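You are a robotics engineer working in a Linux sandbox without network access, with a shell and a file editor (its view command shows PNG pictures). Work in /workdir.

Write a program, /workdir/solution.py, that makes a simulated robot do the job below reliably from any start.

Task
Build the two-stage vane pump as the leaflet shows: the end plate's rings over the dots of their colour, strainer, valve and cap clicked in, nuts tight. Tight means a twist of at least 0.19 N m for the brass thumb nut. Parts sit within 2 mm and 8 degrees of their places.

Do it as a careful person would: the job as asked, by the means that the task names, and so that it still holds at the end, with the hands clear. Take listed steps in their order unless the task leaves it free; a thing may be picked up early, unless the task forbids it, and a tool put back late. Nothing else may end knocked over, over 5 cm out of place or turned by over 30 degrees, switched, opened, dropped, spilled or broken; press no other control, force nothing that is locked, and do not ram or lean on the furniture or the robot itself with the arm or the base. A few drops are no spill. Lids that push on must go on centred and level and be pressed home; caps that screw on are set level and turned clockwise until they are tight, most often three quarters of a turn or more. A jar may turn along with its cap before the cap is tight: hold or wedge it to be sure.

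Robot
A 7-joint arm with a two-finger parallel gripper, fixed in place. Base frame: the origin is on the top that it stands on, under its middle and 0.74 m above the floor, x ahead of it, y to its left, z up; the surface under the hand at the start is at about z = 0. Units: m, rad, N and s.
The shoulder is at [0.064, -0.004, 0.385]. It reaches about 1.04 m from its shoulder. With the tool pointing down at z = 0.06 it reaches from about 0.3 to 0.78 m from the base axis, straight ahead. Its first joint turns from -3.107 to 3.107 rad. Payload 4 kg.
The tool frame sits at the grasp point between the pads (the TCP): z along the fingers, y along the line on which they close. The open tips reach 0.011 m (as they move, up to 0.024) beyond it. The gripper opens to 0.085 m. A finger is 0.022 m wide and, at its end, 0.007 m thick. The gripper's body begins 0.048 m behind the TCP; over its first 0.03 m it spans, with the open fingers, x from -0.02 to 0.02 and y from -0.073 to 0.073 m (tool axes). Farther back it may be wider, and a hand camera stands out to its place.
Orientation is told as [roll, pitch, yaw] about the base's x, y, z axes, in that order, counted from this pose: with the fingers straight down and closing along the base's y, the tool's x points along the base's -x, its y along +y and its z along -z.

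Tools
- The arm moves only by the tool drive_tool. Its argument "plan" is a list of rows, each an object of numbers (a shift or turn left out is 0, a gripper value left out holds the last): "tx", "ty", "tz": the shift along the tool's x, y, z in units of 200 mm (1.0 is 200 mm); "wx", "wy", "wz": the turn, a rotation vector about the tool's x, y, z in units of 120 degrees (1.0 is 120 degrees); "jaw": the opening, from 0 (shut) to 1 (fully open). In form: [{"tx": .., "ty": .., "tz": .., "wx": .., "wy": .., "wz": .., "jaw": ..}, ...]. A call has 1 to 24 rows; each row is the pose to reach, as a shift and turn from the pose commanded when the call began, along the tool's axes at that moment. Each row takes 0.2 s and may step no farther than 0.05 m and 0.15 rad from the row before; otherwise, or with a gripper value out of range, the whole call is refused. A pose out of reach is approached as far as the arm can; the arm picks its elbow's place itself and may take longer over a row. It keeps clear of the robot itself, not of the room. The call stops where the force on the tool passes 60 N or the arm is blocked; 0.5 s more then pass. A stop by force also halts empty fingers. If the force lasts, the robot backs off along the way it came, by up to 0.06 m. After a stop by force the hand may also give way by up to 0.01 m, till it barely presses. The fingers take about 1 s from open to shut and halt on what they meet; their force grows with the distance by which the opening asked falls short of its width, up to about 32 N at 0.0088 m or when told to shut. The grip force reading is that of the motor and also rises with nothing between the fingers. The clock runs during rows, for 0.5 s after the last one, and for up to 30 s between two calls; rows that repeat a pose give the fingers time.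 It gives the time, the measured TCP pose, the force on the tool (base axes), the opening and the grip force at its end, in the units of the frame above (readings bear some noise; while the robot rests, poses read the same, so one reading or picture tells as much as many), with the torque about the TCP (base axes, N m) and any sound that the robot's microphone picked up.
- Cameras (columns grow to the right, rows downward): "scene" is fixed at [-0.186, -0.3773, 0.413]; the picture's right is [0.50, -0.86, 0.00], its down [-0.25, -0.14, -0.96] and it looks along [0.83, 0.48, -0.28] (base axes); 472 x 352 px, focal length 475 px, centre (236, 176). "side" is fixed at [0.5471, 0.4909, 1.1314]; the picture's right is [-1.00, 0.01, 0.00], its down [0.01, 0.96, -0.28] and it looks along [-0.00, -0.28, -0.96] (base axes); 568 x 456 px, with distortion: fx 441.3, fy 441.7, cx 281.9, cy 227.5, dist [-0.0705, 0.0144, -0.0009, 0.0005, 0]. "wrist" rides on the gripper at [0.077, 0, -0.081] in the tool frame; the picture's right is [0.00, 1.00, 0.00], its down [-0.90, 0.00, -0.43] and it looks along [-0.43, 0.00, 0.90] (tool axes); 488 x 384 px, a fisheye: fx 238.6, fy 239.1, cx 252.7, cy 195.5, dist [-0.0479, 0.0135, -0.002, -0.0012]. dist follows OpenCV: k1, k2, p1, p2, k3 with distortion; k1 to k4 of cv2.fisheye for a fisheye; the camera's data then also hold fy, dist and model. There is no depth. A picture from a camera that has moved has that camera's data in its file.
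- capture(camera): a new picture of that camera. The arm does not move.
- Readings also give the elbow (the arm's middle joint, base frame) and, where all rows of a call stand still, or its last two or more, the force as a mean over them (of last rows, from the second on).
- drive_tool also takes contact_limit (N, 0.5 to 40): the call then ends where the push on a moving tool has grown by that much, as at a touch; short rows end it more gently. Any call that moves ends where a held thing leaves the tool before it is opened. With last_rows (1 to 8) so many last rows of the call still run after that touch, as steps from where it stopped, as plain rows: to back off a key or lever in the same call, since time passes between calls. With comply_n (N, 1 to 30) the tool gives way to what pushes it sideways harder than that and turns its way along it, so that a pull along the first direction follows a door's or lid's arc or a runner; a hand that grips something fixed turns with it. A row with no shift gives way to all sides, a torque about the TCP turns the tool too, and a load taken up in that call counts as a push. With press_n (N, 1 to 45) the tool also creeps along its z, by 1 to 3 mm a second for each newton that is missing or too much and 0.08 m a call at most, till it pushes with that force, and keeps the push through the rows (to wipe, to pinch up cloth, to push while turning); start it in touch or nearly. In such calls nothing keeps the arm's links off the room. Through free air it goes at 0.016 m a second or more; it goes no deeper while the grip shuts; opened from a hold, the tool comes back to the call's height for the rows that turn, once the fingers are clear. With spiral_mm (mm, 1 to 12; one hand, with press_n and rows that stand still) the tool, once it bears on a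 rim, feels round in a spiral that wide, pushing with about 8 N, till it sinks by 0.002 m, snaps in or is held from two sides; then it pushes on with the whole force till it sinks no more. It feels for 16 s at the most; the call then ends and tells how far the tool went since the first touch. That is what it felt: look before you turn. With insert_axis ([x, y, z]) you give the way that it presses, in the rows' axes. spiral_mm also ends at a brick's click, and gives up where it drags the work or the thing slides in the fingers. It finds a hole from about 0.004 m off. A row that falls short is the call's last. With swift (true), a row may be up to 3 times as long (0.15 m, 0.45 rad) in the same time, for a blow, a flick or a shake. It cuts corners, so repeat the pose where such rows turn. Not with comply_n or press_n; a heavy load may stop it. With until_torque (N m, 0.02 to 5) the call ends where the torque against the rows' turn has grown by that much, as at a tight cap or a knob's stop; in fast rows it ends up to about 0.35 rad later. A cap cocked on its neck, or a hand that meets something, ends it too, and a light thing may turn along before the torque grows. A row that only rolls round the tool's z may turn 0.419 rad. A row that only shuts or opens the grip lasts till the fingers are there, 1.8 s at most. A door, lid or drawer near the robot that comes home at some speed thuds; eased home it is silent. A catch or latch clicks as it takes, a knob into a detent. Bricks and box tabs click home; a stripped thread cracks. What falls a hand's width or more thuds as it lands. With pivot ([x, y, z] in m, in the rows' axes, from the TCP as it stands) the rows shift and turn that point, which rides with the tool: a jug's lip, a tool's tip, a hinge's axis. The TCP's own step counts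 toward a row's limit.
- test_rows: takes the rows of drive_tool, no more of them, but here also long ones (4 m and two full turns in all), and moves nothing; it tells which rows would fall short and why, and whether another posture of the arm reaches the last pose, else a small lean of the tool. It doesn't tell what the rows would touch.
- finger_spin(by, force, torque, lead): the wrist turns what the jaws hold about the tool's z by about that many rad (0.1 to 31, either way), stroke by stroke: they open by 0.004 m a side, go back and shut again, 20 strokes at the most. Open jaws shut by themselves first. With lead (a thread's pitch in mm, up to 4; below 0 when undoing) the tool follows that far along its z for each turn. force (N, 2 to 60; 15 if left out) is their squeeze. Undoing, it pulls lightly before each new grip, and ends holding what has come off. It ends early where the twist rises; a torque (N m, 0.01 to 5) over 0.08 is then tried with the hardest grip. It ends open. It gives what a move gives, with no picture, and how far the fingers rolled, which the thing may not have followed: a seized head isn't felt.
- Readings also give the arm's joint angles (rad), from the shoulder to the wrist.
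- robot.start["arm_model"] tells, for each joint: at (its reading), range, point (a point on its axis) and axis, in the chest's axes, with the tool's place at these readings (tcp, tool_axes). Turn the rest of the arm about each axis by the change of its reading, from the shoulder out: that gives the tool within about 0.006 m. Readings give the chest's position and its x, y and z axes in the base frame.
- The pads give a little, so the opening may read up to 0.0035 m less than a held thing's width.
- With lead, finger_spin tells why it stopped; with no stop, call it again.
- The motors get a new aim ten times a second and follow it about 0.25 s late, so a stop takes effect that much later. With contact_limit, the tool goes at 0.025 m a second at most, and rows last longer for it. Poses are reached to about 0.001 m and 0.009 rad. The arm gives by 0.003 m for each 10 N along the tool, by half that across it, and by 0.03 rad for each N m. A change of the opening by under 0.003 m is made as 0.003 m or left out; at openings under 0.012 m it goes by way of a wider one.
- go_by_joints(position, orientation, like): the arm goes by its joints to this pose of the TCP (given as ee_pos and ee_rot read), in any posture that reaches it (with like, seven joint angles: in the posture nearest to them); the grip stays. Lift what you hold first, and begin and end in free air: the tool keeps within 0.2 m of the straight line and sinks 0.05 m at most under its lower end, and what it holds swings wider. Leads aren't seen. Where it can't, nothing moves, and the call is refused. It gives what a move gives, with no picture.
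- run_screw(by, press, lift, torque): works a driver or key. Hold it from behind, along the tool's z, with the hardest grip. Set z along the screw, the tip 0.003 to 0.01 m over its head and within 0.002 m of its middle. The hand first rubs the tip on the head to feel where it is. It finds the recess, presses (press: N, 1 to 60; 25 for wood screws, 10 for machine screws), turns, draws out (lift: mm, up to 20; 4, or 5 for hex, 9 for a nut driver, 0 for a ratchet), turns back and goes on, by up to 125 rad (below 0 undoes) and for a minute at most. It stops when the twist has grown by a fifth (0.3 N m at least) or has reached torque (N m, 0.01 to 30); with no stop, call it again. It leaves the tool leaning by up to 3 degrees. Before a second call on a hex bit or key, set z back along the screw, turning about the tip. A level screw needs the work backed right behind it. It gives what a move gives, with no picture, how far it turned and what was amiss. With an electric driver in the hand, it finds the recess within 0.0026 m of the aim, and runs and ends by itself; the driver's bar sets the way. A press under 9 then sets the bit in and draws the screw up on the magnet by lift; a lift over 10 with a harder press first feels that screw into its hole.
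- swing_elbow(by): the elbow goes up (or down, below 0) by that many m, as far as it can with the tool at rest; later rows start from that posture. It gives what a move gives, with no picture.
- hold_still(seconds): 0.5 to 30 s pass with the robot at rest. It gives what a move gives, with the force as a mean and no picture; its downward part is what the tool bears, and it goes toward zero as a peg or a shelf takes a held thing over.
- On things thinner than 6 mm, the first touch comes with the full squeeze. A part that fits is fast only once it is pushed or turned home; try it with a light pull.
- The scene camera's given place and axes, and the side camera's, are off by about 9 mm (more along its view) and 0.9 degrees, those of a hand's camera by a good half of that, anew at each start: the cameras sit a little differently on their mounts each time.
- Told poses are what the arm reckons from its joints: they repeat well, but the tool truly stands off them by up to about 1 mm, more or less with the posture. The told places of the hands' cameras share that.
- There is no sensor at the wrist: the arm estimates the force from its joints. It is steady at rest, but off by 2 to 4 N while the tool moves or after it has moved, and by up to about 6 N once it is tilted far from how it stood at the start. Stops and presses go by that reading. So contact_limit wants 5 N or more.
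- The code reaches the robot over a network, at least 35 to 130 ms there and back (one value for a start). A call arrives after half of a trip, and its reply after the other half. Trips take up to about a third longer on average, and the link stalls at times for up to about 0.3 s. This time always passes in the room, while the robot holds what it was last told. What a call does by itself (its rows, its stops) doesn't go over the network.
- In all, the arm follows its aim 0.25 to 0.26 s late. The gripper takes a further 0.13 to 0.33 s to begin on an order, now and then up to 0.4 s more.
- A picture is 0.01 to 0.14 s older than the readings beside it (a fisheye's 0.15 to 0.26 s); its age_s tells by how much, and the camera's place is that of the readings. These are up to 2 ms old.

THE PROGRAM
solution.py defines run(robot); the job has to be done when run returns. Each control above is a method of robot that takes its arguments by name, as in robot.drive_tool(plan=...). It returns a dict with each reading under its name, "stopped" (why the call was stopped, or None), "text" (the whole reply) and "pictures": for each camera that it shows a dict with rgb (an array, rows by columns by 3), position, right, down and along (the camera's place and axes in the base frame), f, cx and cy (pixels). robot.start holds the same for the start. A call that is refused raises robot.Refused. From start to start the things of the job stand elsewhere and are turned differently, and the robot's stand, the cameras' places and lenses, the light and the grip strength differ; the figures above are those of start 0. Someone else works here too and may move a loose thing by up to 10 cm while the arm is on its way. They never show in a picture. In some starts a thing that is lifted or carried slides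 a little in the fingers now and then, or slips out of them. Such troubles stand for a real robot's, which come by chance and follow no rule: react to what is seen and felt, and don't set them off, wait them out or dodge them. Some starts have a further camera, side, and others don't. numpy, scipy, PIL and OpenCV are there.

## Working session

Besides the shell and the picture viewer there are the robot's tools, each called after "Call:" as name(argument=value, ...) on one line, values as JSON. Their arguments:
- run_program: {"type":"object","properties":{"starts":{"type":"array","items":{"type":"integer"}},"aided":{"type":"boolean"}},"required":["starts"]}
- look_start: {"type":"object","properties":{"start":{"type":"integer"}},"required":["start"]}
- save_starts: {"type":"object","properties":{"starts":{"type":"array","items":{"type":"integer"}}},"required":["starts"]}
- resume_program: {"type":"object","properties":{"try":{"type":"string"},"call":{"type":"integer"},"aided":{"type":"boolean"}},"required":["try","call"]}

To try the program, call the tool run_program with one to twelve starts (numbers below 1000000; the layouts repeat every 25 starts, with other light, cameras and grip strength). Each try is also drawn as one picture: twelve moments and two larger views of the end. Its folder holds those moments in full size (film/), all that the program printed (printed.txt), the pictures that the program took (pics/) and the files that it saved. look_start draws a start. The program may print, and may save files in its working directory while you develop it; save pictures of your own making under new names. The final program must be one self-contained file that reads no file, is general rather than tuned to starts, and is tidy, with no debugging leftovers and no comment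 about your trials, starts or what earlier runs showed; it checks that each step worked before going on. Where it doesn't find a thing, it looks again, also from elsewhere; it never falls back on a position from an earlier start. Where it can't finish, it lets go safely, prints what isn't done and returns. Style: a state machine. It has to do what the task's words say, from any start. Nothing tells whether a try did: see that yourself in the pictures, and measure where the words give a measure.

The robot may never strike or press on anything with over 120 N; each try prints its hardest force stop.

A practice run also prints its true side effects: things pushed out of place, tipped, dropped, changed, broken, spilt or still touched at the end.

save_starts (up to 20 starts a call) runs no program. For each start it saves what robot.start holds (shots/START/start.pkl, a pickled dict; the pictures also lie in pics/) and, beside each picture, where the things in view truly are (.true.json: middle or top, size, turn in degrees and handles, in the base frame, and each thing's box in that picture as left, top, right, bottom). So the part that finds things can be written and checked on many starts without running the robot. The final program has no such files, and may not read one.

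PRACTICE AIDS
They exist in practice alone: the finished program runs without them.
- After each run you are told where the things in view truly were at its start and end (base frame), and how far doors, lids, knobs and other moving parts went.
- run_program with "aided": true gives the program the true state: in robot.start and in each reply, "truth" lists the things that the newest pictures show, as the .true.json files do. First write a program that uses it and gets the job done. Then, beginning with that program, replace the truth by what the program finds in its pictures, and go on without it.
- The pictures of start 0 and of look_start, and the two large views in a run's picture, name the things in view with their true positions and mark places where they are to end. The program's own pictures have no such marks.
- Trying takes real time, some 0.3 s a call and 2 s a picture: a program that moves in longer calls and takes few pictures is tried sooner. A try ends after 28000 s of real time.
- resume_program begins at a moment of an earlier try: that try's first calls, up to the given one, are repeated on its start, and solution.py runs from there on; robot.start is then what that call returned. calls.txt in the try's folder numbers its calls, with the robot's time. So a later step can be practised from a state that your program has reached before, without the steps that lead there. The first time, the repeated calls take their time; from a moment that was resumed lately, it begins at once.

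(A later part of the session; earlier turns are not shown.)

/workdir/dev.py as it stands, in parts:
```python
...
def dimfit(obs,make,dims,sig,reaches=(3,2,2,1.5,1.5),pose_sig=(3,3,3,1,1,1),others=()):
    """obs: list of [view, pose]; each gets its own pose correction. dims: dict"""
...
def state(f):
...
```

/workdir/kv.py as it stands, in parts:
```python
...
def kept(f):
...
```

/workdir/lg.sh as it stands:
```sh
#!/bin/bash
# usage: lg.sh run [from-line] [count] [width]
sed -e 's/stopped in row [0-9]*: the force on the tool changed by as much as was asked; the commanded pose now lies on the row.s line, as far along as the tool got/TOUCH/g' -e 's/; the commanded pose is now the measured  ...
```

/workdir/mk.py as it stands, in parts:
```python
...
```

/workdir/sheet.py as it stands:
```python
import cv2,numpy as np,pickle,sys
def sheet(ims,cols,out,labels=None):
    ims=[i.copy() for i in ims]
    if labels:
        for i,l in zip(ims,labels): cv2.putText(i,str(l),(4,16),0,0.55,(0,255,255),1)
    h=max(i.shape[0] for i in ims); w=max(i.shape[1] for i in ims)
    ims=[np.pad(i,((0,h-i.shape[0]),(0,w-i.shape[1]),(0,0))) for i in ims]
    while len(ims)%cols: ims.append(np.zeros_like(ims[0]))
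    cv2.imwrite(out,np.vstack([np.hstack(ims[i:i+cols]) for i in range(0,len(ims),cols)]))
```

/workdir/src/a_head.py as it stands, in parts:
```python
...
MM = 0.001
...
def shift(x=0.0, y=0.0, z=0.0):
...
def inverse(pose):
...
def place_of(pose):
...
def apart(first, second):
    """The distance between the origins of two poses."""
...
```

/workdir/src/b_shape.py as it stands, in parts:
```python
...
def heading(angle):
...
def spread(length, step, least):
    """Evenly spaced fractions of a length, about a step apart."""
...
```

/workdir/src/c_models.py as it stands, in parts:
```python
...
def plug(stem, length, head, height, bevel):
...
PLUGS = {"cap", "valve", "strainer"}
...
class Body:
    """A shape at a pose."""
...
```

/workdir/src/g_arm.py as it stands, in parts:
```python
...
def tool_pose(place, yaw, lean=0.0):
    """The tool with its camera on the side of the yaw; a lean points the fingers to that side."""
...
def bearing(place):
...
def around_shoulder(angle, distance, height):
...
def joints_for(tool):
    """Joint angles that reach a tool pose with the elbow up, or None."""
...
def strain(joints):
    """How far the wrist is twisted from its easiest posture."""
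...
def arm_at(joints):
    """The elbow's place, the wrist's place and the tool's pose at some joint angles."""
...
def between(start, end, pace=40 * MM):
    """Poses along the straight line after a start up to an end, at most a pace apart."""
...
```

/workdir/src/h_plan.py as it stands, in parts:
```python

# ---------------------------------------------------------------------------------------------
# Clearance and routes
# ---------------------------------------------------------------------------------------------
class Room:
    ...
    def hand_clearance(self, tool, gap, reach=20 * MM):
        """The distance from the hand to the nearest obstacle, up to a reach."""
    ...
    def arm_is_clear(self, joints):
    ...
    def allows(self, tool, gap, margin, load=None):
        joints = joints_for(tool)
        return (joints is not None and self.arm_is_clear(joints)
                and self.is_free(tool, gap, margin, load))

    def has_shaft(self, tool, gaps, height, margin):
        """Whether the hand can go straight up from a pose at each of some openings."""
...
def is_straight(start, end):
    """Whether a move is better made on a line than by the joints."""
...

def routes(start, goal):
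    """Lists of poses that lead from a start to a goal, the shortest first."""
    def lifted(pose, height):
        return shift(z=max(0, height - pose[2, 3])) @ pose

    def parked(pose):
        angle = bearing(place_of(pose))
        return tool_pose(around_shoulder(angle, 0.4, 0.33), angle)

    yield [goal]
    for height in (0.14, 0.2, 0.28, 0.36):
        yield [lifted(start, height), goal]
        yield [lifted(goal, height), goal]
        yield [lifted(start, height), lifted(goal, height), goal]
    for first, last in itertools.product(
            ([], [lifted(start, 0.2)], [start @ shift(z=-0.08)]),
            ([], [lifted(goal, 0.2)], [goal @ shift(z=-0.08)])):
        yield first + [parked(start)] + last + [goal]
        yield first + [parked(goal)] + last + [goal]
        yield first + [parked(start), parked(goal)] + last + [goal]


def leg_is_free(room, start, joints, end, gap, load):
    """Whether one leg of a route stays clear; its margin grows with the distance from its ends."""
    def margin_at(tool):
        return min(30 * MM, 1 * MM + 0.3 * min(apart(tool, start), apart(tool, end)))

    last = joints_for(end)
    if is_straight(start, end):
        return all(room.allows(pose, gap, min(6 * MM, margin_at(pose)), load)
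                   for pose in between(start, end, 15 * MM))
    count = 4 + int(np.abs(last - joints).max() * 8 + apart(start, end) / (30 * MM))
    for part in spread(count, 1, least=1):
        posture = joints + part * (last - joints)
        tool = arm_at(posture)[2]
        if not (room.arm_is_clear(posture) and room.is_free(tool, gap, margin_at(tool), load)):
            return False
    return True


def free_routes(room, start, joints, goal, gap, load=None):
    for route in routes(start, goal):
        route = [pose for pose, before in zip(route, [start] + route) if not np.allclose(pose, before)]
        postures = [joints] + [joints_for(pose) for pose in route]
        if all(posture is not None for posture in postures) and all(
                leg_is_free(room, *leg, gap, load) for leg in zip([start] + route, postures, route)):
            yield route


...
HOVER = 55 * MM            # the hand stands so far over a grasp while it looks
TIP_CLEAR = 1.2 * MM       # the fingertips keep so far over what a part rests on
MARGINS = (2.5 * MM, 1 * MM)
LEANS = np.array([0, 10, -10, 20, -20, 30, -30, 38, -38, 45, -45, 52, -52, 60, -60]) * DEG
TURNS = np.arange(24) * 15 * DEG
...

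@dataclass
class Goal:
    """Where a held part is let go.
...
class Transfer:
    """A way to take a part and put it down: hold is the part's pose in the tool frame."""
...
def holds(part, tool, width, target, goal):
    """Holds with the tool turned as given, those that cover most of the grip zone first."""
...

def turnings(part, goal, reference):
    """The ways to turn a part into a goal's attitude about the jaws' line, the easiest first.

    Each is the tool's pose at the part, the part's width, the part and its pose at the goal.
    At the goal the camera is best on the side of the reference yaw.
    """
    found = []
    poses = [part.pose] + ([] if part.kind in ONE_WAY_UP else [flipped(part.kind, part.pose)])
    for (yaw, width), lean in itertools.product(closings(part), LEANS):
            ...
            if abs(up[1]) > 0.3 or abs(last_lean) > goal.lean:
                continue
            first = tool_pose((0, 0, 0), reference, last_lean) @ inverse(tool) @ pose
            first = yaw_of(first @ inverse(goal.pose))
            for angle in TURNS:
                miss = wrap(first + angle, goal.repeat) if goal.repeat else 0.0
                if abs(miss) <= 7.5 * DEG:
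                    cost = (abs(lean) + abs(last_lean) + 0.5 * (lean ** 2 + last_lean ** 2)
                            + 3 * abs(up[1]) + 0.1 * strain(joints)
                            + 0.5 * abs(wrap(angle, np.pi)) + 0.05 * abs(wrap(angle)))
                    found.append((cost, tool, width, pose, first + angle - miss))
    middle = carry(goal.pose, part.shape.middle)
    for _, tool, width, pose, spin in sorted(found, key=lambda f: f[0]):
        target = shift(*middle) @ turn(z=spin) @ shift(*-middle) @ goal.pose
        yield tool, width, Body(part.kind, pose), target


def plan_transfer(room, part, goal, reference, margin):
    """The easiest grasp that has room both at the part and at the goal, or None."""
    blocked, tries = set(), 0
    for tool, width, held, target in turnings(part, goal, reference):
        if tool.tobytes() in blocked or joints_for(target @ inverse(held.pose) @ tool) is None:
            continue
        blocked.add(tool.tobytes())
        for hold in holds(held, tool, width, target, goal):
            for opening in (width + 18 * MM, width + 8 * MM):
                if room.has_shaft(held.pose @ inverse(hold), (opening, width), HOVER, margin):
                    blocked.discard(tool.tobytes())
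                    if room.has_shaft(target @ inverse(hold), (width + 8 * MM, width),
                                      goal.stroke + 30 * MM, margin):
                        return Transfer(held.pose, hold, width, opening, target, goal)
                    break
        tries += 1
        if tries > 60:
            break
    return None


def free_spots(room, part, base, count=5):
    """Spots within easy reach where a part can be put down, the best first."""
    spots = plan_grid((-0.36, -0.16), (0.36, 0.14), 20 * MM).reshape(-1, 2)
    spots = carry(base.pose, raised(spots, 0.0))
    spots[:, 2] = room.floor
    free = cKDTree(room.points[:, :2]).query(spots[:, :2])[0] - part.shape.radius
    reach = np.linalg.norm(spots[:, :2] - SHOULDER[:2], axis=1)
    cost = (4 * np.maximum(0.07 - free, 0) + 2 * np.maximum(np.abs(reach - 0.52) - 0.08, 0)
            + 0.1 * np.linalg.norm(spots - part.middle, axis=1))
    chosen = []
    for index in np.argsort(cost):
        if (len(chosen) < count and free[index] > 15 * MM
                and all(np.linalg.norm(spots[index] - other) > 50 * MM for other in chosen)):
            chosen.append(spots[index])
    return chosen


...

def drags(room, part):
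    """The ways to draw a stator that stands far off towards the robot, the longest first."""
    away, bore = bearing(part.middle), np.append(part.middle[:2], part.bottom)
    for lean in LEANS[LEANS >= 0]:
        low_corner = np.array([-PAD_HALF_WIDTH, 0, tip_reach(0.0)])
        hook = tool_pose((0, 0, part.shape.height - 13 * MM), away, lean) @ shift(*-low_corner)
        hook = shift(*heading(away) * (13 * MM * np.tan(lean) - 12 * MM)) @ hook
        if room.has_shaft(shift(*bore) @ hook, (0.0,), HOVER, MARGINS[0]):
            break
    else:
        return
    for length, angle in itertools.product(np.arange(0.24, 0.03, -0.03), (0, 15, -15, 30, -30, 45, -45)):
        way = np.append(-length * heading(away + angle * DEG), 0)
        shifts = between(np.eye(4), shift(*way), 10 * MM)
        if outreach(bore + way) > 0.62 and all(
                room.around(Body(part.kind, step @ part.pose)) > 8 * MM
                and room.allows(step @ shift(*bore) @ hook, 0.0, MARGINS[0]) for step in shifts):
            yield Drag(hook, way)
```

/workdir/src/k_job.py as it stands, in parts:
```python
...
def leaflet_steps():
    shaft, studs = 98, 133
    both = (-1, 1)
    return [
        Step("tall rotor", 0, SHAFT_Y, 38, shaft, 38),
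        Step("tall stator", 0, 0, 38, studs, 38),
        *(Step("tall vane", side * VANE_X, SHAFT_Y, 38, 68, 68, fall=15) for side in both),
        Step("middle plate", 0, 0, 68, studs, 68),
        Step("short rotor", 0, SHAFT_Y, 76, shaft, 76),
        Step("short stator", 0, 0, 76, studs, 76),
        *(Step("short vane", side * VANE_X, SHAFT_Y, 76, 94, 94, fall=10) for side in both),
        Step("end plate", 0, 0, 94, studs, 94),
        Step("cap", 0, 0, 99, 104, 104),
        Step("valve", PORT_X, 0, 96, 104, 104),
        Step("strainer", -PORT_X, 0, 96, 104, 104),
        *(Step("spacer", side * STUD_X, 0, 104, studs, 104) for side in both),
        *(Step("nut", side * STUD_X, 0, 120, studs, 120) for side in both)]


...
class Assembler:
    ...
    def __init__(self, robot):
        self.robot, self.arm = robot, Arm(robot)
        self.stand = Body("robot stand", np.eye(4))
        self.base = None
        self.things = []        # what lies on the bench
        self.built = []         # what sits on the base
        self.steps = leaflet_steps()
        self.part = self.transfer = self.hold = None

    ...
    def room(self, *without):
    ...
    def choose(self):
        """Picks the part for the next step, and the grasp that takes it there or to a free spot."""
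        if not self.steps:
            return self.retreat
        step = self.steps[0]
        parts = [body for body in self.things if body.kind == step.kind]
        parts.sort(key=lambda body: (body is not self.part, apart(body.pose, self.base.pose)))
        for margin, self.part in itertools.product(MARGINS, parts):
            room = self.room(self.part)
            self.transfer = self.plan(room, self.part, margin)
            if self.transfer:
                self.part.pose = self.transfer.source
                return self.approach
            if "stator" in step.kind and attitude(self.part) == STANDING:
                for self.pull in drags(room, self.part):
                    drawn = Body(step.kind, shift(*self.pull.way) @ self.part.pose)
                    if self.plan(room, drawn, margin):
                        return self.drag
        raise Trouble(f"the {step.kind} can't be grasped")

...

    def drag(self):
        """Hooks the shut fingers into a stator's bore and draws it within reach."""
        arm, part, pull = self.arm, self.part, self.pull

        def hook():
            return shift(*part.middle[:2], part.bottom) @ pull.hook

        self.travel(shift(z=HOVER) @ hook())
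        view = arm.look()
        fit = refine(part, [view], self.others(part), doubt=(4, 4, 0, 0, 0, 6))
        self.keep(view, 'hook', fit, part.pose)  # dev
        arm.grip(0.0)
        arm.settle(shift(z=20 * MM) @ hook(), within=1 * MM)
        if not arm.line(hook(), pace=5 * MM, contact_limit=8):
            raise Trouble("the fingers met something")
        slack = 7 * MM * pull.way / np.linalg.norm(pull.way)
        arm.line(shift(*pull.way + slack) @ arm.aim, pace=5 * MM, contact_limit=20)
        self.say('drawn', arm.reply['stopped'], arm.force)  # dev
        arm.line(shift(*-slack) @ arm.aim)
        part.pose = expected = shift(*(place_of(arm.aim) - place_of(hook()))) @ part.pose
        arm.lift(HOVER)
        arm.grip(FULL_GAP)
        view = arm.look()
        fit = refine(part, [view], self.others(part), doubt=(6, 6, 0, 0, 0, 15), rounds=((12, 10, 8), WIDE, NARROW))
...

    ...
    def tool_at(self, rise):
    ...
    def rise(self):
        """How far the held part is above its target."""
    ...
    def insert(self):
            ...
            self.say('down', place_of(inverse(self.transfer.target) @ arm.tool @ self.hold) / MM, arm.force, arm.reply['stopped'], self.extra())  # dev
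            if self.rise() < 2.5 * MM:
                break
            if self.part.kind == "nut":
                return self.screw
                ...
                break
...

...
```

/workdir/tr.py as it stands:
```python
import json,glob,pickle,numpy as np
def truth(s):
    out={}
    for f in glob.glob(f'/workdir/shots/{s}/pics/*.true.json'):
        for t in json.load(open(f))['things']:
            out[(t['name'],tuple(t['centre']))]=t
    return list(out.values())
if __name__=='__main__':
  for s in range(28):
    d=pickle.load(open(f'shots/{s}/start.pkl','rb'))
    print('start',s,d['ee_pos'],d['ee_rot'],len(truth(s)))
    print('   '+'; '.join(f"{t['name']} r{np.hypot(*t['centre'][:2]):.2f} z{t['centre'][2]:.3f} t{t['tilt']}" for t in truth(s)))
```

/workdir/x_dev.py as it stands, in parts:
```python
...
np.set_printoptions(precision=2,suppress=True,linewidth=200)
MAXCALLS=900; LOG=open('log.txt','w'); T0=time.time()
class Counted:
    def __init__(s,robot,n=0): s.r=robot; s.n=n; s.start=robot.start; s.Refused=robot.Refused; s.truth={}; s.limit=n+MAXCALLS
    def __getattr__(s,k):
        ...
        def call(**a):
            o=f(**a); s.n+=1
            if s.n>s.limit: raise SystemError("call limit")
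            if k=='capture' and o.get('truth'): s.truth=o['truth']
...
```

```bash
cd /workdir && ls runs/014_start19/st | sort -n | tail -2; cat > t17.py <<'E'
from dev import *
f=sorted(glob.glob('runs/014_start19/st/*.pkl'),key=lambda f:int(f.split('/')[-1][:-4]))[-1]
a=state(f); arm=a.arm; goal=a.tool_at(20*MM); room=a.room(a.part); load=Body(a.part.kind,a.hold)
print(a.state,arm.joints,joints_for(arm.aim),joints_for(goal),place_of(goal),room.hand_clearance(goal,arm.gap),room.hand_clearance(arm.aim,arm.gap),room.arm_is_clear(arm.joints),room.arm_is_clear(joints_for(goal)), apart(arm_at(arm.joints)[2],arm.aim))
for i,route in enumerate(routes(arm.aim,goal)):
    post=[arm.joints]+[joints_for(p) for p in route]
    if i<7: print([p is not None and q is not None and leg_is_free(room,s,p,e,arm.gap,load) for s,p,q,e in zip([arm.aim]+route,post,post[1:],route)])
E
python3 t17.py 2>&1 | cut -c1-300 | head
```

```text
302.pkl
309.pkl
bring [-0.43  1.18 -0.03  1.98  1.32 -1.03  0.03] [-0.4   1.18  0.    1.98  1.32 -1.05  0.02] [0.15 1.42 0.   0.58 0.   1.66 0.  ] [0.6  0.08 0.05] 0.017200146891494277 0.02 True True 0.0019924217243081984
[False]
[True, False]
[False, True]
[True, False, True]
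[True, False]
[False, True]
[True, False, True]
```

```bash
cd /workdir && cat >> t17.py <<'E'
for i,route in enumerate(routes(arm.aim,goal)):
    if i not in (3,6,9,12,13,14): continue
    post=[arm.joints]+[joints_for(p) for p in route]
    print(i,[None if q is None else q.round(1).tolist() for q in post])
    for p,q in zip(post,post[1:]):
        if p is None or q is None: continue
        print('   ',[(int(room.arm_is_clear(j)),int(1e3*room.hand_clearance(arm_at(j)[2],arm.gap,0.05))) for j in np.linspace(p,q,9)])
E
python3 t17.py 2>&1 | cut -c1-250 | tail -n +9 | head -24
```

```text
3 [[-0.4, 1.2, -0.0, 2.0, 1.3, -1.0, 0.0], [-0.4, 1.0, 0.0, 2.0, 1.4, -1.0, -0.1], [0.1, 1.3, 0.0, 0.6, 0.0, 1.8, 0.0], [0.1, 1.4, 0.0, 0.6, 0.0, 1.7, 0.0]]
    [(1, 27), (1, 29), (1, 31), (1, 35), (1, 40), (1, 45), (1, 50), (1, 50), (1, 50)]
    [(1, 50), (1, -5), (1, -33), (1, -34), (1, -36), (1, -37), (1, -23), (1, -8), (1, 50)]
    [(1, 50), (1, 50), (1, 50), (1, 44), (1, 38), (1, 33), (1, 28), (1, 22), (1, 17)]
6 [[-0.4, 1.2, -0.0, 2.0, 1.3, -1.0, 0.0], [-0.4, 0.9, 0.0, 2.1, 1.5, -1.0, -0.2], [0.1, 1.2, 0.0, 0.6, 0.0, 1.9, 0.0], [0.1, 1.4, 0.0, 0.6, 0.0, 1.7, 0.0]]
    [(1, 27), (1, 32), (1, 41), (1, 50), (1, 50), (1, 50), (1, 50), (1, 50), (1, 50)]
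    [(1, 50), (1, 2), (1, -16), (1, -33), (1, -36), (1, -34), (1, -11), (1, 3), (1, 50)]
    [(1, 50), (1, 50), (1, 50), (1, 50), (1, 50), (1, 43), (1, 34), (1, 25), (1, 17)]
9 [[-0.4, 1.2, -0.0, 2.0, 1.3, -1.0, 0.0], [-0.4, 0.6, 0.0, 2.1, 1.6, -1.0, -0.5], None, [0.1, 1.4, 0.0, 0.6, 0.0, 1.7, 0.0]]
    [(1, 27), (1, 40), (1, 50), (1, 50), (1, 50), (1, 50), (1, 50), (1, 50), (1, 50)]
12 [[-0.4, 1.2, -0.0, 2.0, 1.3, -1.0, 0.0], [-0.4, 0.5, 0.0, 2.0, 1.7, -1.0, -0.8], None, [0.1, 1.4, 0.0, 0.6, 0.0, 1.7, 0.0]]
    [(1, 27), (1, 50), (1, 50), (1, 50), (1, 50), (1, 50), (1, 50), (1, 50), (1, 50)]
13 [[-0.4, 1.2, -0.0, 2.0, 1.3, -1.0, 0.0], [0.1, 0.3, 0.0, 1.8, 0.0, 1.1, 0.0], [0.1, 1.4, 0.0, 0.6, 0.0, 1.7, 0.0]]
    [(1, 27), (1, 12), (1, -6), (1, -5), (1, -4), (1, 18), (1, 50), (1, 50), (1, 50)]
    [(1, 50), (1, 50), (1, 50), (1, 50), (1, 50), (1, 50), (1, 50), (1, 41), (1, 17)]
14 [[-0.4, 1.2, -0.0, 2.0, 1.3, -1.0, 0.0], [0.1, 0.3, 0.0, 1.8, 0.0, 1.1, 0.0], [0.1, 1.4, 0.0, 0.6, 0.0, 1.7, 0.0]]
    [(1, 27), (1, 13), (1, -5), (1, -5), (1, -6), (1, 23), (1, 50), (1, 50), (1, 50)]
    [(1, 50), (1, 50), (1, 50), (1, 50), (1, 50), (1, 50), (1, 50), (1, 42), (1, 17)]
```

```bash
cd /workdir && python3 - <<'E'
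p='src/h_plan.py'; s=open(p).read()
a=s.index("def routes(start, goal):"); b=s.index("def free_routes")
s=s[:a]+'''def routes(start, goal):
    """Lists of poses that lead from a start to a goal, the shortest first."""
    def lifted(pose, height):
        return shift(z=max(0, height - pose[2, 3])) @ pose

    def parked(pose, distance):
        angle = bearing(place_of(pose))
        return tool_pose(around_shoulder(angle, distance, 0.3), angle)

    def ways_out(pose):
        yield []
        yield [lifted(pose, 0.2)]
        yield [pose @ shift(z=-0.08)]
        for height in (0.14, 0.24):
            high = lifted(pose, height)
            yield [high, tool_pose(place_of(high), np.arctan2(-pose[0, 1], pose[1, 1]) + np.pi)]

    yield [goal]
    for height in (0.14, 0.2, 0.28, 0.36):
        yield [lifted(start, height), goal]
        yield [lifted(goal, height), goal]
        yield [lifted(start, height), lifted(goal, height), goal]
    middles = [[], *([parked(end, far)] for far in (0.42, 0.3) for end in (start, goal)),
               [parked(start, 0.36), parked(goal, 0.36)]]
    yield from sorted((first + middle + last[::-1] + [goal] for first, middle, last
                       in itertools.product(ways_out(start), middles, ways_out(goal))), key=len)


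def leg_is_free(room, start, joints, end, gap, load):
    """Whether one leg of a route stays clear; its margin grows with the distance from its ends."""
    def margin_at(tool):
        return min(30 * MM, 1 * MM + 0.3 * min(apart(tool, start), apart(tool, end)))

    if is_straight(start, end):
        return all(room.allows(pose, gap, min(6 * MM, margin_at(pose)), load)
                   for pose in between(start, end, 15 * MM))
    last = joints_for(end)
    count = 4 + int(np.abs(last - joints).max() * 8 + apart(start, end) / (30 * MM))
    line = np.linspace(place_of(start), place_of(end), 20)
    for part in spread(count, 1, least=1):
        posture = joints + part * (last - joints)
        tool = arm_at(posture)[2]
        strays = (np.linalg.norm(line - place_of(tool), axis=1).min() > 0.16
                  or tool[2, 3] < line[:, 2].min() - 0.035)
        if strays or not (room.arm_is_clear(posture) and room.is_free(tool, gap, margin_at(tool), load)):
            return False
    return True


def free_routes(room, start, joints, goal, gap, load=None):
    known = {}

    def is_free(start, joints, end):
        key = start.tobytes(), end.tobytes()
        if key not in known:
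            known[key] = (joints_for(end) is not None
                          and leg_is_free(room, start, joints, end, gap, load))
        return known[key]

    for route in routes(start, goal):
        route = [pose for pose, before in zip(route, [start] + route) if not np.allclose(pose, before)]
        postures = itertools.chain([joints], map(joints_for, route))
        if all(is_free(*leg) for leg in zip([start] + route, postures, route)):
            yield route


'''+s[s.index("# ---------------------------------------------------------------------------------------------\n# Grasps"):]
s=s.replace('''MARGINS = (2.5 * MM, 1 * MM)
''','')
s=s.replace('''@dataclass
class Goal:''','''@dataclass(frozen=True)
class Care:
    """How wide a margin the hand keeps, and how far it may lean out of the arm's plane (a sine)."""
    margin: float
    sideways: float

    def suits(self, tool):
        across = heading(bearing(place_of(tool)) + np.pi / 2)
        return abs(tool[:2, 2] @ across) <= self.sideways and joints_for(tool) is not None


CARES = (Care(2.5 * MM, 0.45), Care(2.5 * MM, 1.0), Care(1 * MM, 1.0))


@dataclass
class Goal:''')
s=s.replace("def turnings(part, goal, reference):","def turnings(part, goal, reference, care):").replace('''        joints = joints_for(tool)
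        if joints is None:
            continue
        for pose in poses:''','''        if not care.suits(tool):
            continue
        ease = 0.1 * strain(joints_for(tool))
        for pose in poses:''').replace("+ 3 * abs(up[1]) + 0.1 * strain(joints)","+ 3 * abs(up[1]) + ease")
a=s.index("def plan_transfer("); b=s.index("def free_spots")
s=s[:a]+'''def plan_transfer(room, part, goal, reference, care):
    """The easiest grasp that has room at the part, at the goal and between them, or None."""
    blocked, tries = set(), 0
    for tool, width, held, target in turnings(part, goal, reference, care):
        if tool.tobytes() in blocked or not care.suits(target @ inverse(held.pose) @ tool):
            continue
        blocked.add(tool.tobytes())
        for hold in holds(held, tool, width, target, goal):
            first, last = held.pose @ inverse(hold), target @ inverse(hold)
            opening = next((gap for gap in (width + 18 * MM, width + 8 * MM)
                            if room.has_shaft(first, (gap, width), HOVER, care.margin)), None)
            if opening is None:
                continue
            blocked.discard(tool.tobytes())
            if room.has_shaft(last, (width + 8 * MM, width), goal.stroke + 30 * MM, care.margin):
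                first, last = shift(z=HOVER) @ first, shift(z=goal.stroke + 20 * MM) @ last
                if any(free_routes(room, first, joints_for(first), last, width, Body(part.kind, hold))):
                    return Transfer(held.pose, hold, width, opening, target, goal)
                tries += 10
                break
        tries += 1
        if tries > 60:
            break
    return None


'''+s[b:]
s=s.replace("np.abs(reach - 0.52) - 0.08","np.abs(reach - 0.48) - 0.08").replace("def drags(room, part):","def drags(room, part, care):").replace("MARGINS[0]","care.margin")
open(p,'w').write(s)
p='src/k_job.py'; s=open(p).read()
a=s.index("        for margin, self.part in"); b=s.index("    def drag(self)")
s=s[:a]+s[a:b].replace("margin","care").replace("MARGINS","CARES").replace("drags(room, self.part)","drags(room, self.part, care)")+s[b:]
s=s.replace("self.part = self.transfer = self.hold = None","self.part = self.transfer = self.pull = self.hold = None")
open(p,'w').write(s)
p='x_dev.py'; s=open(p).read()
s=s.replace("            if s.n>s.limit","""            if k=='go_by_joints': print('   route-leg %.1fs'%(o['clock']-s.last['clock']-(time.process_time()-s.cpu)),np.array(o['joint angles'])-s.last['joint angles'],'miss %.2f'%np.abs(np.array(o['joint angles'])-a['like']).max(),file=LEGS,flush=True)
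            if 'joint angles' in o: s.last=o; s.cpu=time.process_time()
            if s.n>s.limit""").replace("s.truth={};","s.truth={}; s.last=robot.start; s.cpu=time.process_time();").replace("MAXCALLS=900;","MAXCALLS=900; LEGS=open('legs.txt','w');")
open(p,'w').write(s)
E
python3 mk.py x_tab.py x_dev.py x_aid.py; (timeout 250 python3 t15.py 0 1 3 7 19 > /tmp/a.txt 2>&1 & timeout 250 python3 t15.py 13 14 17 21 > /tmp/b.txt 2>&1; wait); cat /tmp/a.txt /tmp/b.txt | sed 's/short /s/g; s/tall /t/g; s/-0\b/0/g; s/strainer/str/g; s/middle /m/g' | cut -c1-420 | head -40
```

```text
0 tstator r0.81 S 30/30; srotor r0.75 D 10/10; sstator r0.90 drag 0.24 lean 38; valve r0.44 S 45/-45; str r0.35 L 0/0; str r0.40 S 38/-52; nut r0.24 S -10/-10
1 tstator r0.80 D 20/20; tvane r0.74 D 10/10; sstator r0.87 drag 0.24 lean 30; cap r0.52 S -10/-10 (6s); valve r0.15 S -45/45; str r0.44 L 0/0; str r0.55 S 60/-30; nut r0.21 S -10/-10; nut r0.26 S 0/0
3 trotor r0.81 D 30/30 (7s); sstator r0.87 drag 0.24 lean 30; valve r0.47 S -30/60 (22s); str r0.61 L 0/0; str r0.51 S 60/-30; spacer r0.48 D -10/-10 (4s); nut r0.24 S -10/-10
7 srotor r0.77 D 10/10; sstator r0.84 D 20/20; valve r0.20 L -10/-10; valve r0.41 S 38/-52; str r0.43 L 0/0; str r0.43 S 38/-52; nut r0.24 S -10/-10
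19 mplate r0.25 D 10/10; valve r0.36 L 0/0 (2s); valve r0.53 S -38/52; str r0.40 S -38/52
13 sstator r0.75 D 10/10; cap r0.38 L 0/0; cap r0.41 S 38/-52; valve r0.12 L -30/-30; valve r0.41 S 38/-52; str r0.29 L 0/0; str r0.41 S 38/-52; spacer r0.21 D -10/-10
14 srotor r0.86 S 30/30; cap r0.41 L 0/0; cap r0.42 S 38/-52; valve r0.56 L 0/0; valve r0.45 S 38/-52; str r0.31 L 0/0; str r0.41 S 38/-52
17 sstator r0.78 drag 0.24 lean 10; valve r0.38 L 0/0; valve r0.42 S 38/-52; str r0.61 L 0/0; str r0.52 S 60/-30; spacer r0.18 D -20/-20
21 srotor r0.79 D 20/20; sstator r0.90 S 38/38; valve r0.34 S -38/52 (6s); str r0.25 L 10/10; str r0.40 S 38/-52; nut r0.26 S 0/0; nut r0.17 S -20/-20
```

Call:
resume_program(try="011_start19", call=255, aided=true)

```text
start 19: the program ran to its end; ended at 547 s after 82 calls; force stops 0; side effects: vane valve is still touched; picture: runs/015_start19/film.png
truly, at the start (base frame, m): tall stator middle [0.56, 0.058, 0.015], turned 77.0 degrees; tall rotor middle [0.559, 0.372, 0.015], turned 84.0 degrees; tall vane middle [0.482, 0.303, 0.023], turned -141.0 degrees; tall vane middle [0.458, 0.284, 0.023], turned -141.0 degrees; middle plate middle [0.297, -0.085, 0.016], turned -135.0 degrees; short stator middle [0.715, 0.18, 0.009], turned 136.0 degrees; short rotor middle [0.385, 0.153, 0.009], turned -49.0 degrees; short vane middle [0.483, -0.052, 0.009], turned -51.0 degrees; short vane middle [0.435, 0.356, 0.009], turned -140.0 degrees; end plate middle [0.361, -0.149, 0.017], turned -135.0 degrees; steel spacer middle [0.4, -0.215, 0.008], turned -180.0 degrees; steel spacer middle [0.237, -0.295, 0.008], turned 17.0 degrees; inlet strainer middle [0.456, -0.017, 0.009], turned 174.0 degrees; exhaust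 valve middle [0.417, -0.063, 0.009], turned -121.0 degrees; shaft cap middle [0.502, -0.09, 0.009], turned 2.0 degrees; brass thumb nut middle [0.293, -0.22, 0.007], turned 144.0 degrees
truly, at the end (base frame, m): tall stator middle [0.417, 0.064, 0.053], turned 46.0 degrees; tall vane middle [0.48, 0.305, 0.023], turned -141.0 degrees; tall vane middle [0.457, 0.286, 0.023], turned -141.0 degrees; middle plate middle [0.417, 0.064, 0.072], turned 45.0 degrees; short stator middle [0.417, 0.064, 0.085], turned -135.0 degrees; short rotor middle [0.415, 0.065, 0.085], turned -136.0 degrees; end plate middle [0.417, 0.064, 0.099], turned -135.0 degrees; steel spacer middle [0.4, -0.215, 0.008], turned -180.0 degrees; steel spacer middle [0.237, -0.295, 0.008], turned 17.0 degrees; inlet strainer middle [0.456, -0.017, 0.009], turned 174.0 degrees; exhaust valve middle [0.397, 0.045, 0.112], turned -96.0 degrees; shaft cap middle [0.417, 0.064, 0.108], turned 45.0 degrees; brass thumb nut middle [0.293, -0.22, 0.007], turned 144.0 degrees; brass thumb nut middle [0.213, -0.215, 0.007], turned -128.0 degrees; valve holder middle [0.24, -0.014, 0.006], turned -135.0 degrees; plate rest middle [0.329, -0.117, 0.006], turned -135.0 degrees
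EXC <run_path>.Trouble: it doesn't go in
```

```bash
cd /workdir && ./lg.sh 015 9 90 330
```

```text
 [278 418s] seat cap sup 0.71 n 189 [-0.51 0.31 0.49] [ 0. 0. -0.]
choose [278 418s real 30 cpu 1] valve
 [278 418s] plan valve hold [15. -0. 23.93] up [-1. 0. 0.] False 0.0349
 [283 431s] hover valve sup 0.73 n 135 [-0. 0.21 0.1 ] [ 0.4 -0. -0. ]
 [286 436s] gripped 0.016 29.0 [14.89 -0.34 23.46] [-1.8 -1.3 0.7]
 [291 447s] hand valve sup 0.55 n 90 [ 0.38 -0.03 0.45] [ 0. 0.09 -0. ]
choose [295 452s real 50 cpu 4] valve
 [295 452s] plan valve hold [-7.82 -0. 30.67] up [ 0.79 -0. -0.62] False 0.0349
 [300 462s] hover valve sup 0.75 n 119 [-0. -0.57 -0.6 ] [-1.3 0. 0. ]
 [303 466s] gripped 0.016 28.8 [-7.99 0.11 30.43] [ 1. -0.7 -0.5]
 [309 483s] hand valve sup 0.75 n 70 [-0.62 0.05 -0.43] [-0. -0.83 -0. ]
choose [313 488s real 70 cpu 6] valve
 [313 488s] plan valve hold [ 0. 0. 33.93] up [-0. 0. -1.] True 0.0349
 [318 500s] hover valve sup 0.78 n 112 [-1.47 0.77 0. ] [ 0. 0. -0.]
 [322 505s] gripped 0.0163 29.3 [-0.16 0.44 34.21] [-0.4 -0.7 0.3]
 [328 512s] hand valve sup 0.55 n 78 [ 0.24 -0.19 -0.37] [-0.42 -0.73 0. ]
 [329 513s] settled [ 0.27 -0.04 10.84] [-0. -0.11 0.2 ] [-1.2 -0.6 0.4]
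 [330 514s] down [-0.36 -0.41 5.84] [-1.4 -0.2 2.1] TOUCH TOUCH
 [331 524s] spiral [-1.14 -1.03 5.94] [-2.1 0.1 2.2] the tool went since the first touch: [0.0007, -0.0012, 0.0004] | stopped in row 5: it sank and bears again, or is held from two sides
 [332 525s] down [-1.03 -1.05 5.64] [-1.1 0.2 0.7] TOUCH TOUCH
 [333 532s] spiral [-0.33 -0.01 6.24] [-0.8 -0.1 1.3] the tool went since the first touch: [-0.001, 0.0014, 0.0004] | stopped in row 5: it sank and bears again, or is held from two sides
 [334 533s] down [-0.3 -0.11 4.84] [-0.5 -0.2 -1.5] TOUCH TOUCH
 [335 539s] spiral [-3.12 1.35 3.95] [-0.6 -0.8 0.7] the tool went since the first touch: [-0.0032, -0.0025, -0.0005] | stopped in row 5: it sank and bears again, or is held from two sides
 [336 540s] down [-3.15 1.29 4.05] [-0.7 -0.6 0.6] TOUCH TOUCH
 [337 547s] spiral [-2.33 1.23 3.96] [-0.7 -1.3 0.8] the tool went since the first touch: [0.0002, 0.0013, -0.0002] | stopped in row 5: it sank and bears again, or is held from two sides
Traceback (most recent call last):
 File "solution.py", line 1500, in run
 a.run(getattr(a,res[3] if len(res)>3 else name))
 ~~~~~^^^^^^^^^^^^^^^^^^^^^^^^^^^^^^^^^^^^^^^^^^^
 File "solution.py", line 1200, in run
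 state = state()
 File "solution.py", line 1411, in insert
 raise Trouble("it doesn't go in")
<run_path>.Trouble: it doesn't go in
```

```bash
cd /workdir && python3 - <<'E'
p='src/k_job.py'; s=open(p).read()
s=s.replace('''            if self.rise() < 2.5 * MM:
                break
            if self.part.kind == "nut":''','''            if self.rise() < 2.5 * MM or self.part.kind in PLUGS:
                break
            if self.part.kind == "nut":''')
open(p,'w').write(s)
E
python3 mk.py x_tab.py x_dev.py x_aid.py
cat > t18.py <<'E'
from kv import *
obs=[]
for f in sorted(glob.glob('runs/015_start19/k/*hover_valve*')):
    v,p,o,e=kept(f); obs.append([v,p.pose])
print(dimfit(obs,lambda stem,length,head,height,bevel:plug(stem,length,head,height,bevel),dict(stem=7.9,length=8,head=16.9,height=22,bevel=3),dict(stem=1,length=2,head=.3,height=1,bevel=1),pose_sig=(1,1,1,1,1,1)))
E
python3 t18.py; python3 kv.py 015_start19 'valve' 30 7; cat runs/015_start19/legs.txt | head -30
```

```text
({'stem': np.float64(7.583197269333806), 'length': np.float64(7.73749722427756), 'head': np.float64(16.848580862308733), 'height': np.float64(21.905311387400623), 'bevel': np.float64(3.392588693245969)}, np.float64(0.8004293016732609))
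   route-leg 1.6s [-0.33  0.23  0.07 -0.26 -0.06  0.02 -0.3 ] miss 0.01
   route-leg 1.9s [ 0.39 -0.15  0.01  0.29 -0.01 -0.15  0.38] miss 0.01
   route-leg 7.9s [-0.32  0.05  0.03  0.01 -0.04 -0.06 -2.49] miss 0.04
   route-leg 8.4s [ 0.29  0.26 -0.03 -0.6   0.07  0.34  2.65] miss 0.03
   route-leg 5.6s [-0.34  0.12  0.03  0.44 -1.73 -0.19 -1.14] miss 0.00
   route-leg 6.5s [ 0.36 -0.82  0.02  0.15  1.65  0.3   0.41] miss 0.03
   route-leg 6.6s [-0.41  1.06 -0.03  0.03  0.84 -1.93  0.16] miss 0.01
   route-leg 6.2s [ 0.34 -1.02 -0.05 -0.04 -0.83  1.9  -0.16] miss 0.05
   route-leg 2.7s [ 0.07  0.79  0.06 -0.57 -0.01 -0.23  0.01] miss 0.01
   route-leg 2.5s [-0.03 -0.51 -0.02  0.6   0.02 -0.09  0.63] miss 0.01
```

Call:
resume_program(try="011_start19", call=255, aided=true)

```text
start 19: the program ran to its end; ended at 868 s after 200 calls; force stops 0; side effects: none; picture: runs/016_start19/film.png
truly, at the start (base frame, m): tall stator middle [0.56, 0.058, 0.015], turned 77.0 degrees; tall rotor middle [0.559, 0.372, 0.015], turned 84.0 degrees; tall vane middle [0.482, 0.303, 0.023], turned -141.0 degrees; tall vane middle [0.458, 0.284, 0.023], turned -141.0 degrees; middle plate middle [0.297, -0.085, 0.016], turned -135.0 degrees; short stator middle [0.715, 0.18, 0.009], turned 136.0 degrees; short rotor middle [0.385, 0.153, 0.009], turned -49.0 degrees; short vane middle [0.483, -0.052, 0.009], turned -51.0 degrees; short vane middle [0.435, 0.356, 0.009], turned -140.0 degrees; end plate middle [0.361, -0.149, 0.017], turned -135.0 degrees; steel spacer middle [0.4, -0.215, 0.008], turned -180.0 degrees; steel spacer middle [0.237, -0.295, 0.008], turned 17.0 degrees; inlet strainer middle [0.456, -0.017, 0.009], turned 174.0 degrees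; exhaust valve middle [0.417, -0.063, 0.009], turned -121.0 degrees; shaft cap middle [0.502, -0.09, 0.009], turned 2.0 degrees; brass thumb nut middle [0.293, -0.22, 0.007], turned 144.0 degrees
truly, at the end (base frame, m): tall stator middle [0.417, 0.064, 0.053], turned 46.0 degrees; tall vane middle [0.48, 0.305, 0.023], turned -141.0 degrees; tall vane middle [0.457, 0.286, 0.023], turned -141.0 degrees; middle plate middle [0.417, 0.064, 0.072], turned 44.0 degrees; short stator middle [0.417, 0.064, 0.085], turned -135.0 degrees; short rotor middle [0.415, 0.065, 0.085], turned -136.0 degrees; end plate middle [0.417, 0.064, 0.099], turned -135.0 degrees; steel spacer middle [0.385, 0.032, 0.112], turned 121.0 degrees; inlet strainer middle [0.436, 0.082, 0.107], turned -104.0 degrees; exhaust valve middle [0.399, 0.046, 0.107], turned -94.0 degrees; shaft cap middle [0.417, 0.064, 0.108], turned 45.0 degrees; brass thumb nut middle [0.45, 0.096, 0.127], turned -167.0 degrees; brass thumb nut middle [0.213, -0.215, 0.007], turned -128.0 degrees; vane holder middle [0.447, 0.275, 0.007], turned -141.0 degrees; valve holder middle [0.24, -0.014, 0.006], turned -135.0 degrees; plate rest middle [0.329, -0.117, 0.006], turned -135.0 degrees
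EXC <run_path>.Trouble: the nut can't be grasped
```

```bash
cd /workdir && ./lg.sh 016 25 70 330
```

```text
 [330 514s] settled [ 0.27 -0.27 10.91] [-0.13 -0.11 -0.2 ] [ 0.1 -0.4 0. ]
 [331 516s] down [-0.14 -0.27 5.61] [-1.1 -0.2 1.3] TOUCH TOUCH
 [332 517s] press [-0.11 -0.36 -1.19] [-5.1 -2.9 30.4] heard: snap
 [338 524s] seat valve sup 0.62 n 104 [0.06 0.29 0.19] [-0. -0. 0.]
choose [338 524s real 99 cpu 7] strainer
 [338 524s] plan strainer hold [-10.99 0. 28.94] up [ 0.87 -0. -0.5 ] False 0.034800000000000005
 [343 532s] hover strainer sup 0.72 n 146 [-0. 0.17 -0.3 ] [-2.28 -0. 0. ]
 [346 536s] gripped 0.0167 29.1 [-11.37 -0.2 28.7 ] [-1.8 1.1 1.9]
 [353 552s] hand strainer sup 0.70 n 93 [ 0.46 -0.01 0.43] [ 0.02 -1.45 0. ]
choose [357 556s real 113 cpu 10] strainer
 [357 556s] plan strainer hold [ 0. 0. 33.94] up [-0. 0. -1.] True 0.034800000000000005
 [362 569s] hover strainer sup 0.75 n 135 [-1.3 0.8 0. ] [ 0. 0. -0.]
 [365 573s] gripped 0.0167 28.8 [ 0.2 0.2 34.11] [-1.1 -0.1 -0.4]
 [371 580s] hand strainer sup 0.52 n 97 [ 0.25 -0.1 -0.09] [-0.11 -0.19 -0. ]
 [372 580s] settled [ 0.05 -0.12 10.9 ] [-0.01 -0.11 -0.03] [-0.3 0.4 0.5]
 [373 582s] down [-0.07 -0.04 1.2 ] [-0.5 -0.3 1.9] TOUCH TOUCH
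 [374 584s] press [-0.05 -0.57 -1.2 ] [-6.2 -2.8 27.8] heard: snap
 [380 590s] seat strainer sup 0.64 n 121 [-0.35 0.2 0.3 ] [ 0. 0. -0.]
choose [380 590s real 142 cpu 11] spacer
 [380 590s] plan spacer hold [ 0. 0. 25.99] up [-0. 0. -1.] True 0.032
 [385 597s] hover spacer sup 0.74 n 100 [ 1.38 -0.79 0. ] [0. 0. 0.]
 [388 601s] gripped 0.0141 28.9 [ 0.16 0.47 25.81] [-1.6 -1.2 0.3]
 [393 607s] hand spacer sup 0.57 n 59 [-0.05 0.1 -0.36] [ 0.57 0.57 -0. ]
 [394 608s] settled [-0.07 0.06 31.82] [ 0.25 0.18 -0.08] [-0.3 -0.9 0.2]
 [395 610s] down [ 0.84 -0.05 -0.38] [-1.6 -2.1 3.1] None 
 [400 616s] seat spacer sup 0.65 n 67 [-0.01 -0.62 0.1 ] [-0. -0. 0.]
choose [400 616s real 162 cpu 11] spacer
 [400 616s] plan spacer hold [ 0. 0. 25.99] up [-0. 0. -1.] True 0.032
 [404 623s] hover spacer sup 0.71 n 100 [-0.93 0.91 0. ] [0. 0. 0.]
 [407 627s] gripped 0.0141 28.7 [ 0.36 0.26 26.01] [ 0. -0.6 1.1]
 [412 634s] hand spacer sup 0.73 n 59 [-0.05 0.13 -0.46] [ 0.63 0.17 -0. ]
 [417 638s] settled [-0.52 -0.63 32.85] [ 0.14 -0.29 -0.2 ] [-0.2 0.4 -0.5]
 [418 640s] down [-0.19 -0.23 -0.45] [-0.7 -0.2 0.9] TOUCH TOUCH
 [423 646s] seat spacer sup 0.69 n 69 [ 0.13 0.2 -0.1 ] [-0. -0. 0.]
choose [423 646s real 181 cpu 12] nut
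 [423 646s] plan nut hold [ 0. 0. 27.12] up [-0. 0. -1.] True 0.0426
 [427 651s] hover nut sup 0.65 n 105 [0.92 0.2 0. ] [0. 0. 0.]
 [430 656s] gripped 0.0247 28.9 [ 0.4 -0.05 26.91] [-0.7 -0.7 -0.2]
 [436 663s] hand nut sup 0.83 n 72 [ 0.55 -0.02 -0.72] [ 0.02 0.51 -0. ]
 [437 664s] settled [ 0.33 -0.12 15.97] [-0.05 -0.25 -0.09] [-1.1 -0.4 1. ]
 [438 666s] down [0.74 0.99 5.37] [-1.8 -1.4 1.3] TOUCH TOUCH
screw [438 666s real 191 cpu 12] nut
 [439 688s] spin 4.369971080897497 0.0376 fingers rolled: 6.283 | strokes: 3
 [441 689s] [{'name': 'brass thumb nut', 'centre': [0.45, 0.096, 0.132], 'size': [0.025, 0.025, 0.014], 'yaw': -134.0, 'tilt': 0, 'foot_top_z': [0.125, 0.139]}, {'name': 'brass thumb nut', 'centre': [0.213, -0.215, 0.007], 'size': [0.025, 0.025, 0.014], 'yaw': -128.0, 'tilt': 0, 'foot_top_z': [0.0, 0.014]}]
 [442 749s] spin 3.2718345084428306 0.0376 fingers rolled: 12.008 | strokes: 5
 [444 750s] [{'name': 'brass thumb nut', 'centre': [0.45, 0.096, 0.13], 'size': [0.025, 0.025, 0.014], 'yaw': -99.0, 'tilt': 0, 'foot_top_z': [0.123, 0.137]}, {'name': 'brass thumb nut', 'centre': [0.213, -0.215, 0.007], 'size': [0.025, 0.025, 0.014], 'yaw': -128.0, 'tilt': 0, 'foot_top_z': [0.0, 0.014]}]
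 [445 812s] spin 2.1718489737905107 0.0376 fingers rolled: 14.312 | strokes: 6
 [447 813s] [{'name': 'brass thumb nut', 'centre': [0.45, 0.096, 0.128], 'size': [0.025, 0.025, 0.014], 'yaw': 163.0, 'tilt': 0, 'foot_top_z': [0.121, 0.135]}, {'name': 'brass thumb nut', 'centre': [0.213, -0.215, 0.007], 'size': [0.025, 0.025, 0.014], 'yaw': -128.0, 'tilt': 0, 'foot_top_z': [0.0, 0.014]}]
 [448 861s] spin 1.7736407982782836 0.0369 fingers rolled: 5.603 | strokes: 5 | stopped: the twist at the wrist rose to the torque asked for
 [450 862s] [{'name': 'brass thumb nut', 'centre': [0.45, 0.096, 0.127], 'size': [0.025, 0.025, 0.014], 'yaw': -167.0, 'tilt': 0, 'foot_top_z': [0.12, 0.134]}, {'name': 'brass thumb nut', 'centre': [0.213, -0.215, 0.007], 'size': [0.025, 0.025, 0.014], 'yaw': -128.0, 'tilt': 0, 'foot_top_z': [0.0, 0.014]}]
 [455 868s] seat nut sup 0.67 n 102 [-0.3 0.53 -0.15] [-0. -0. 0.]
choose [455 868s real 312 cpu 12] nut
Traceback (most recent call last):
 File "solution.py", line 1500, in run
 a.run(getattr(a,res[3] if len(res)>3 else name))
 ~~~~~^^^^^^^^^^^^^^^^^^^^^^^^^^^^^^^^^^^^^^^^^^^
 File "solution.py", line 1200, in run
 state = state()
 File "solution.py", line 1278, in choose
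 raise Trouble(f"the {step.kind} can't be grasped")
<run_path>.Trouble: the nut can't be grasped
```

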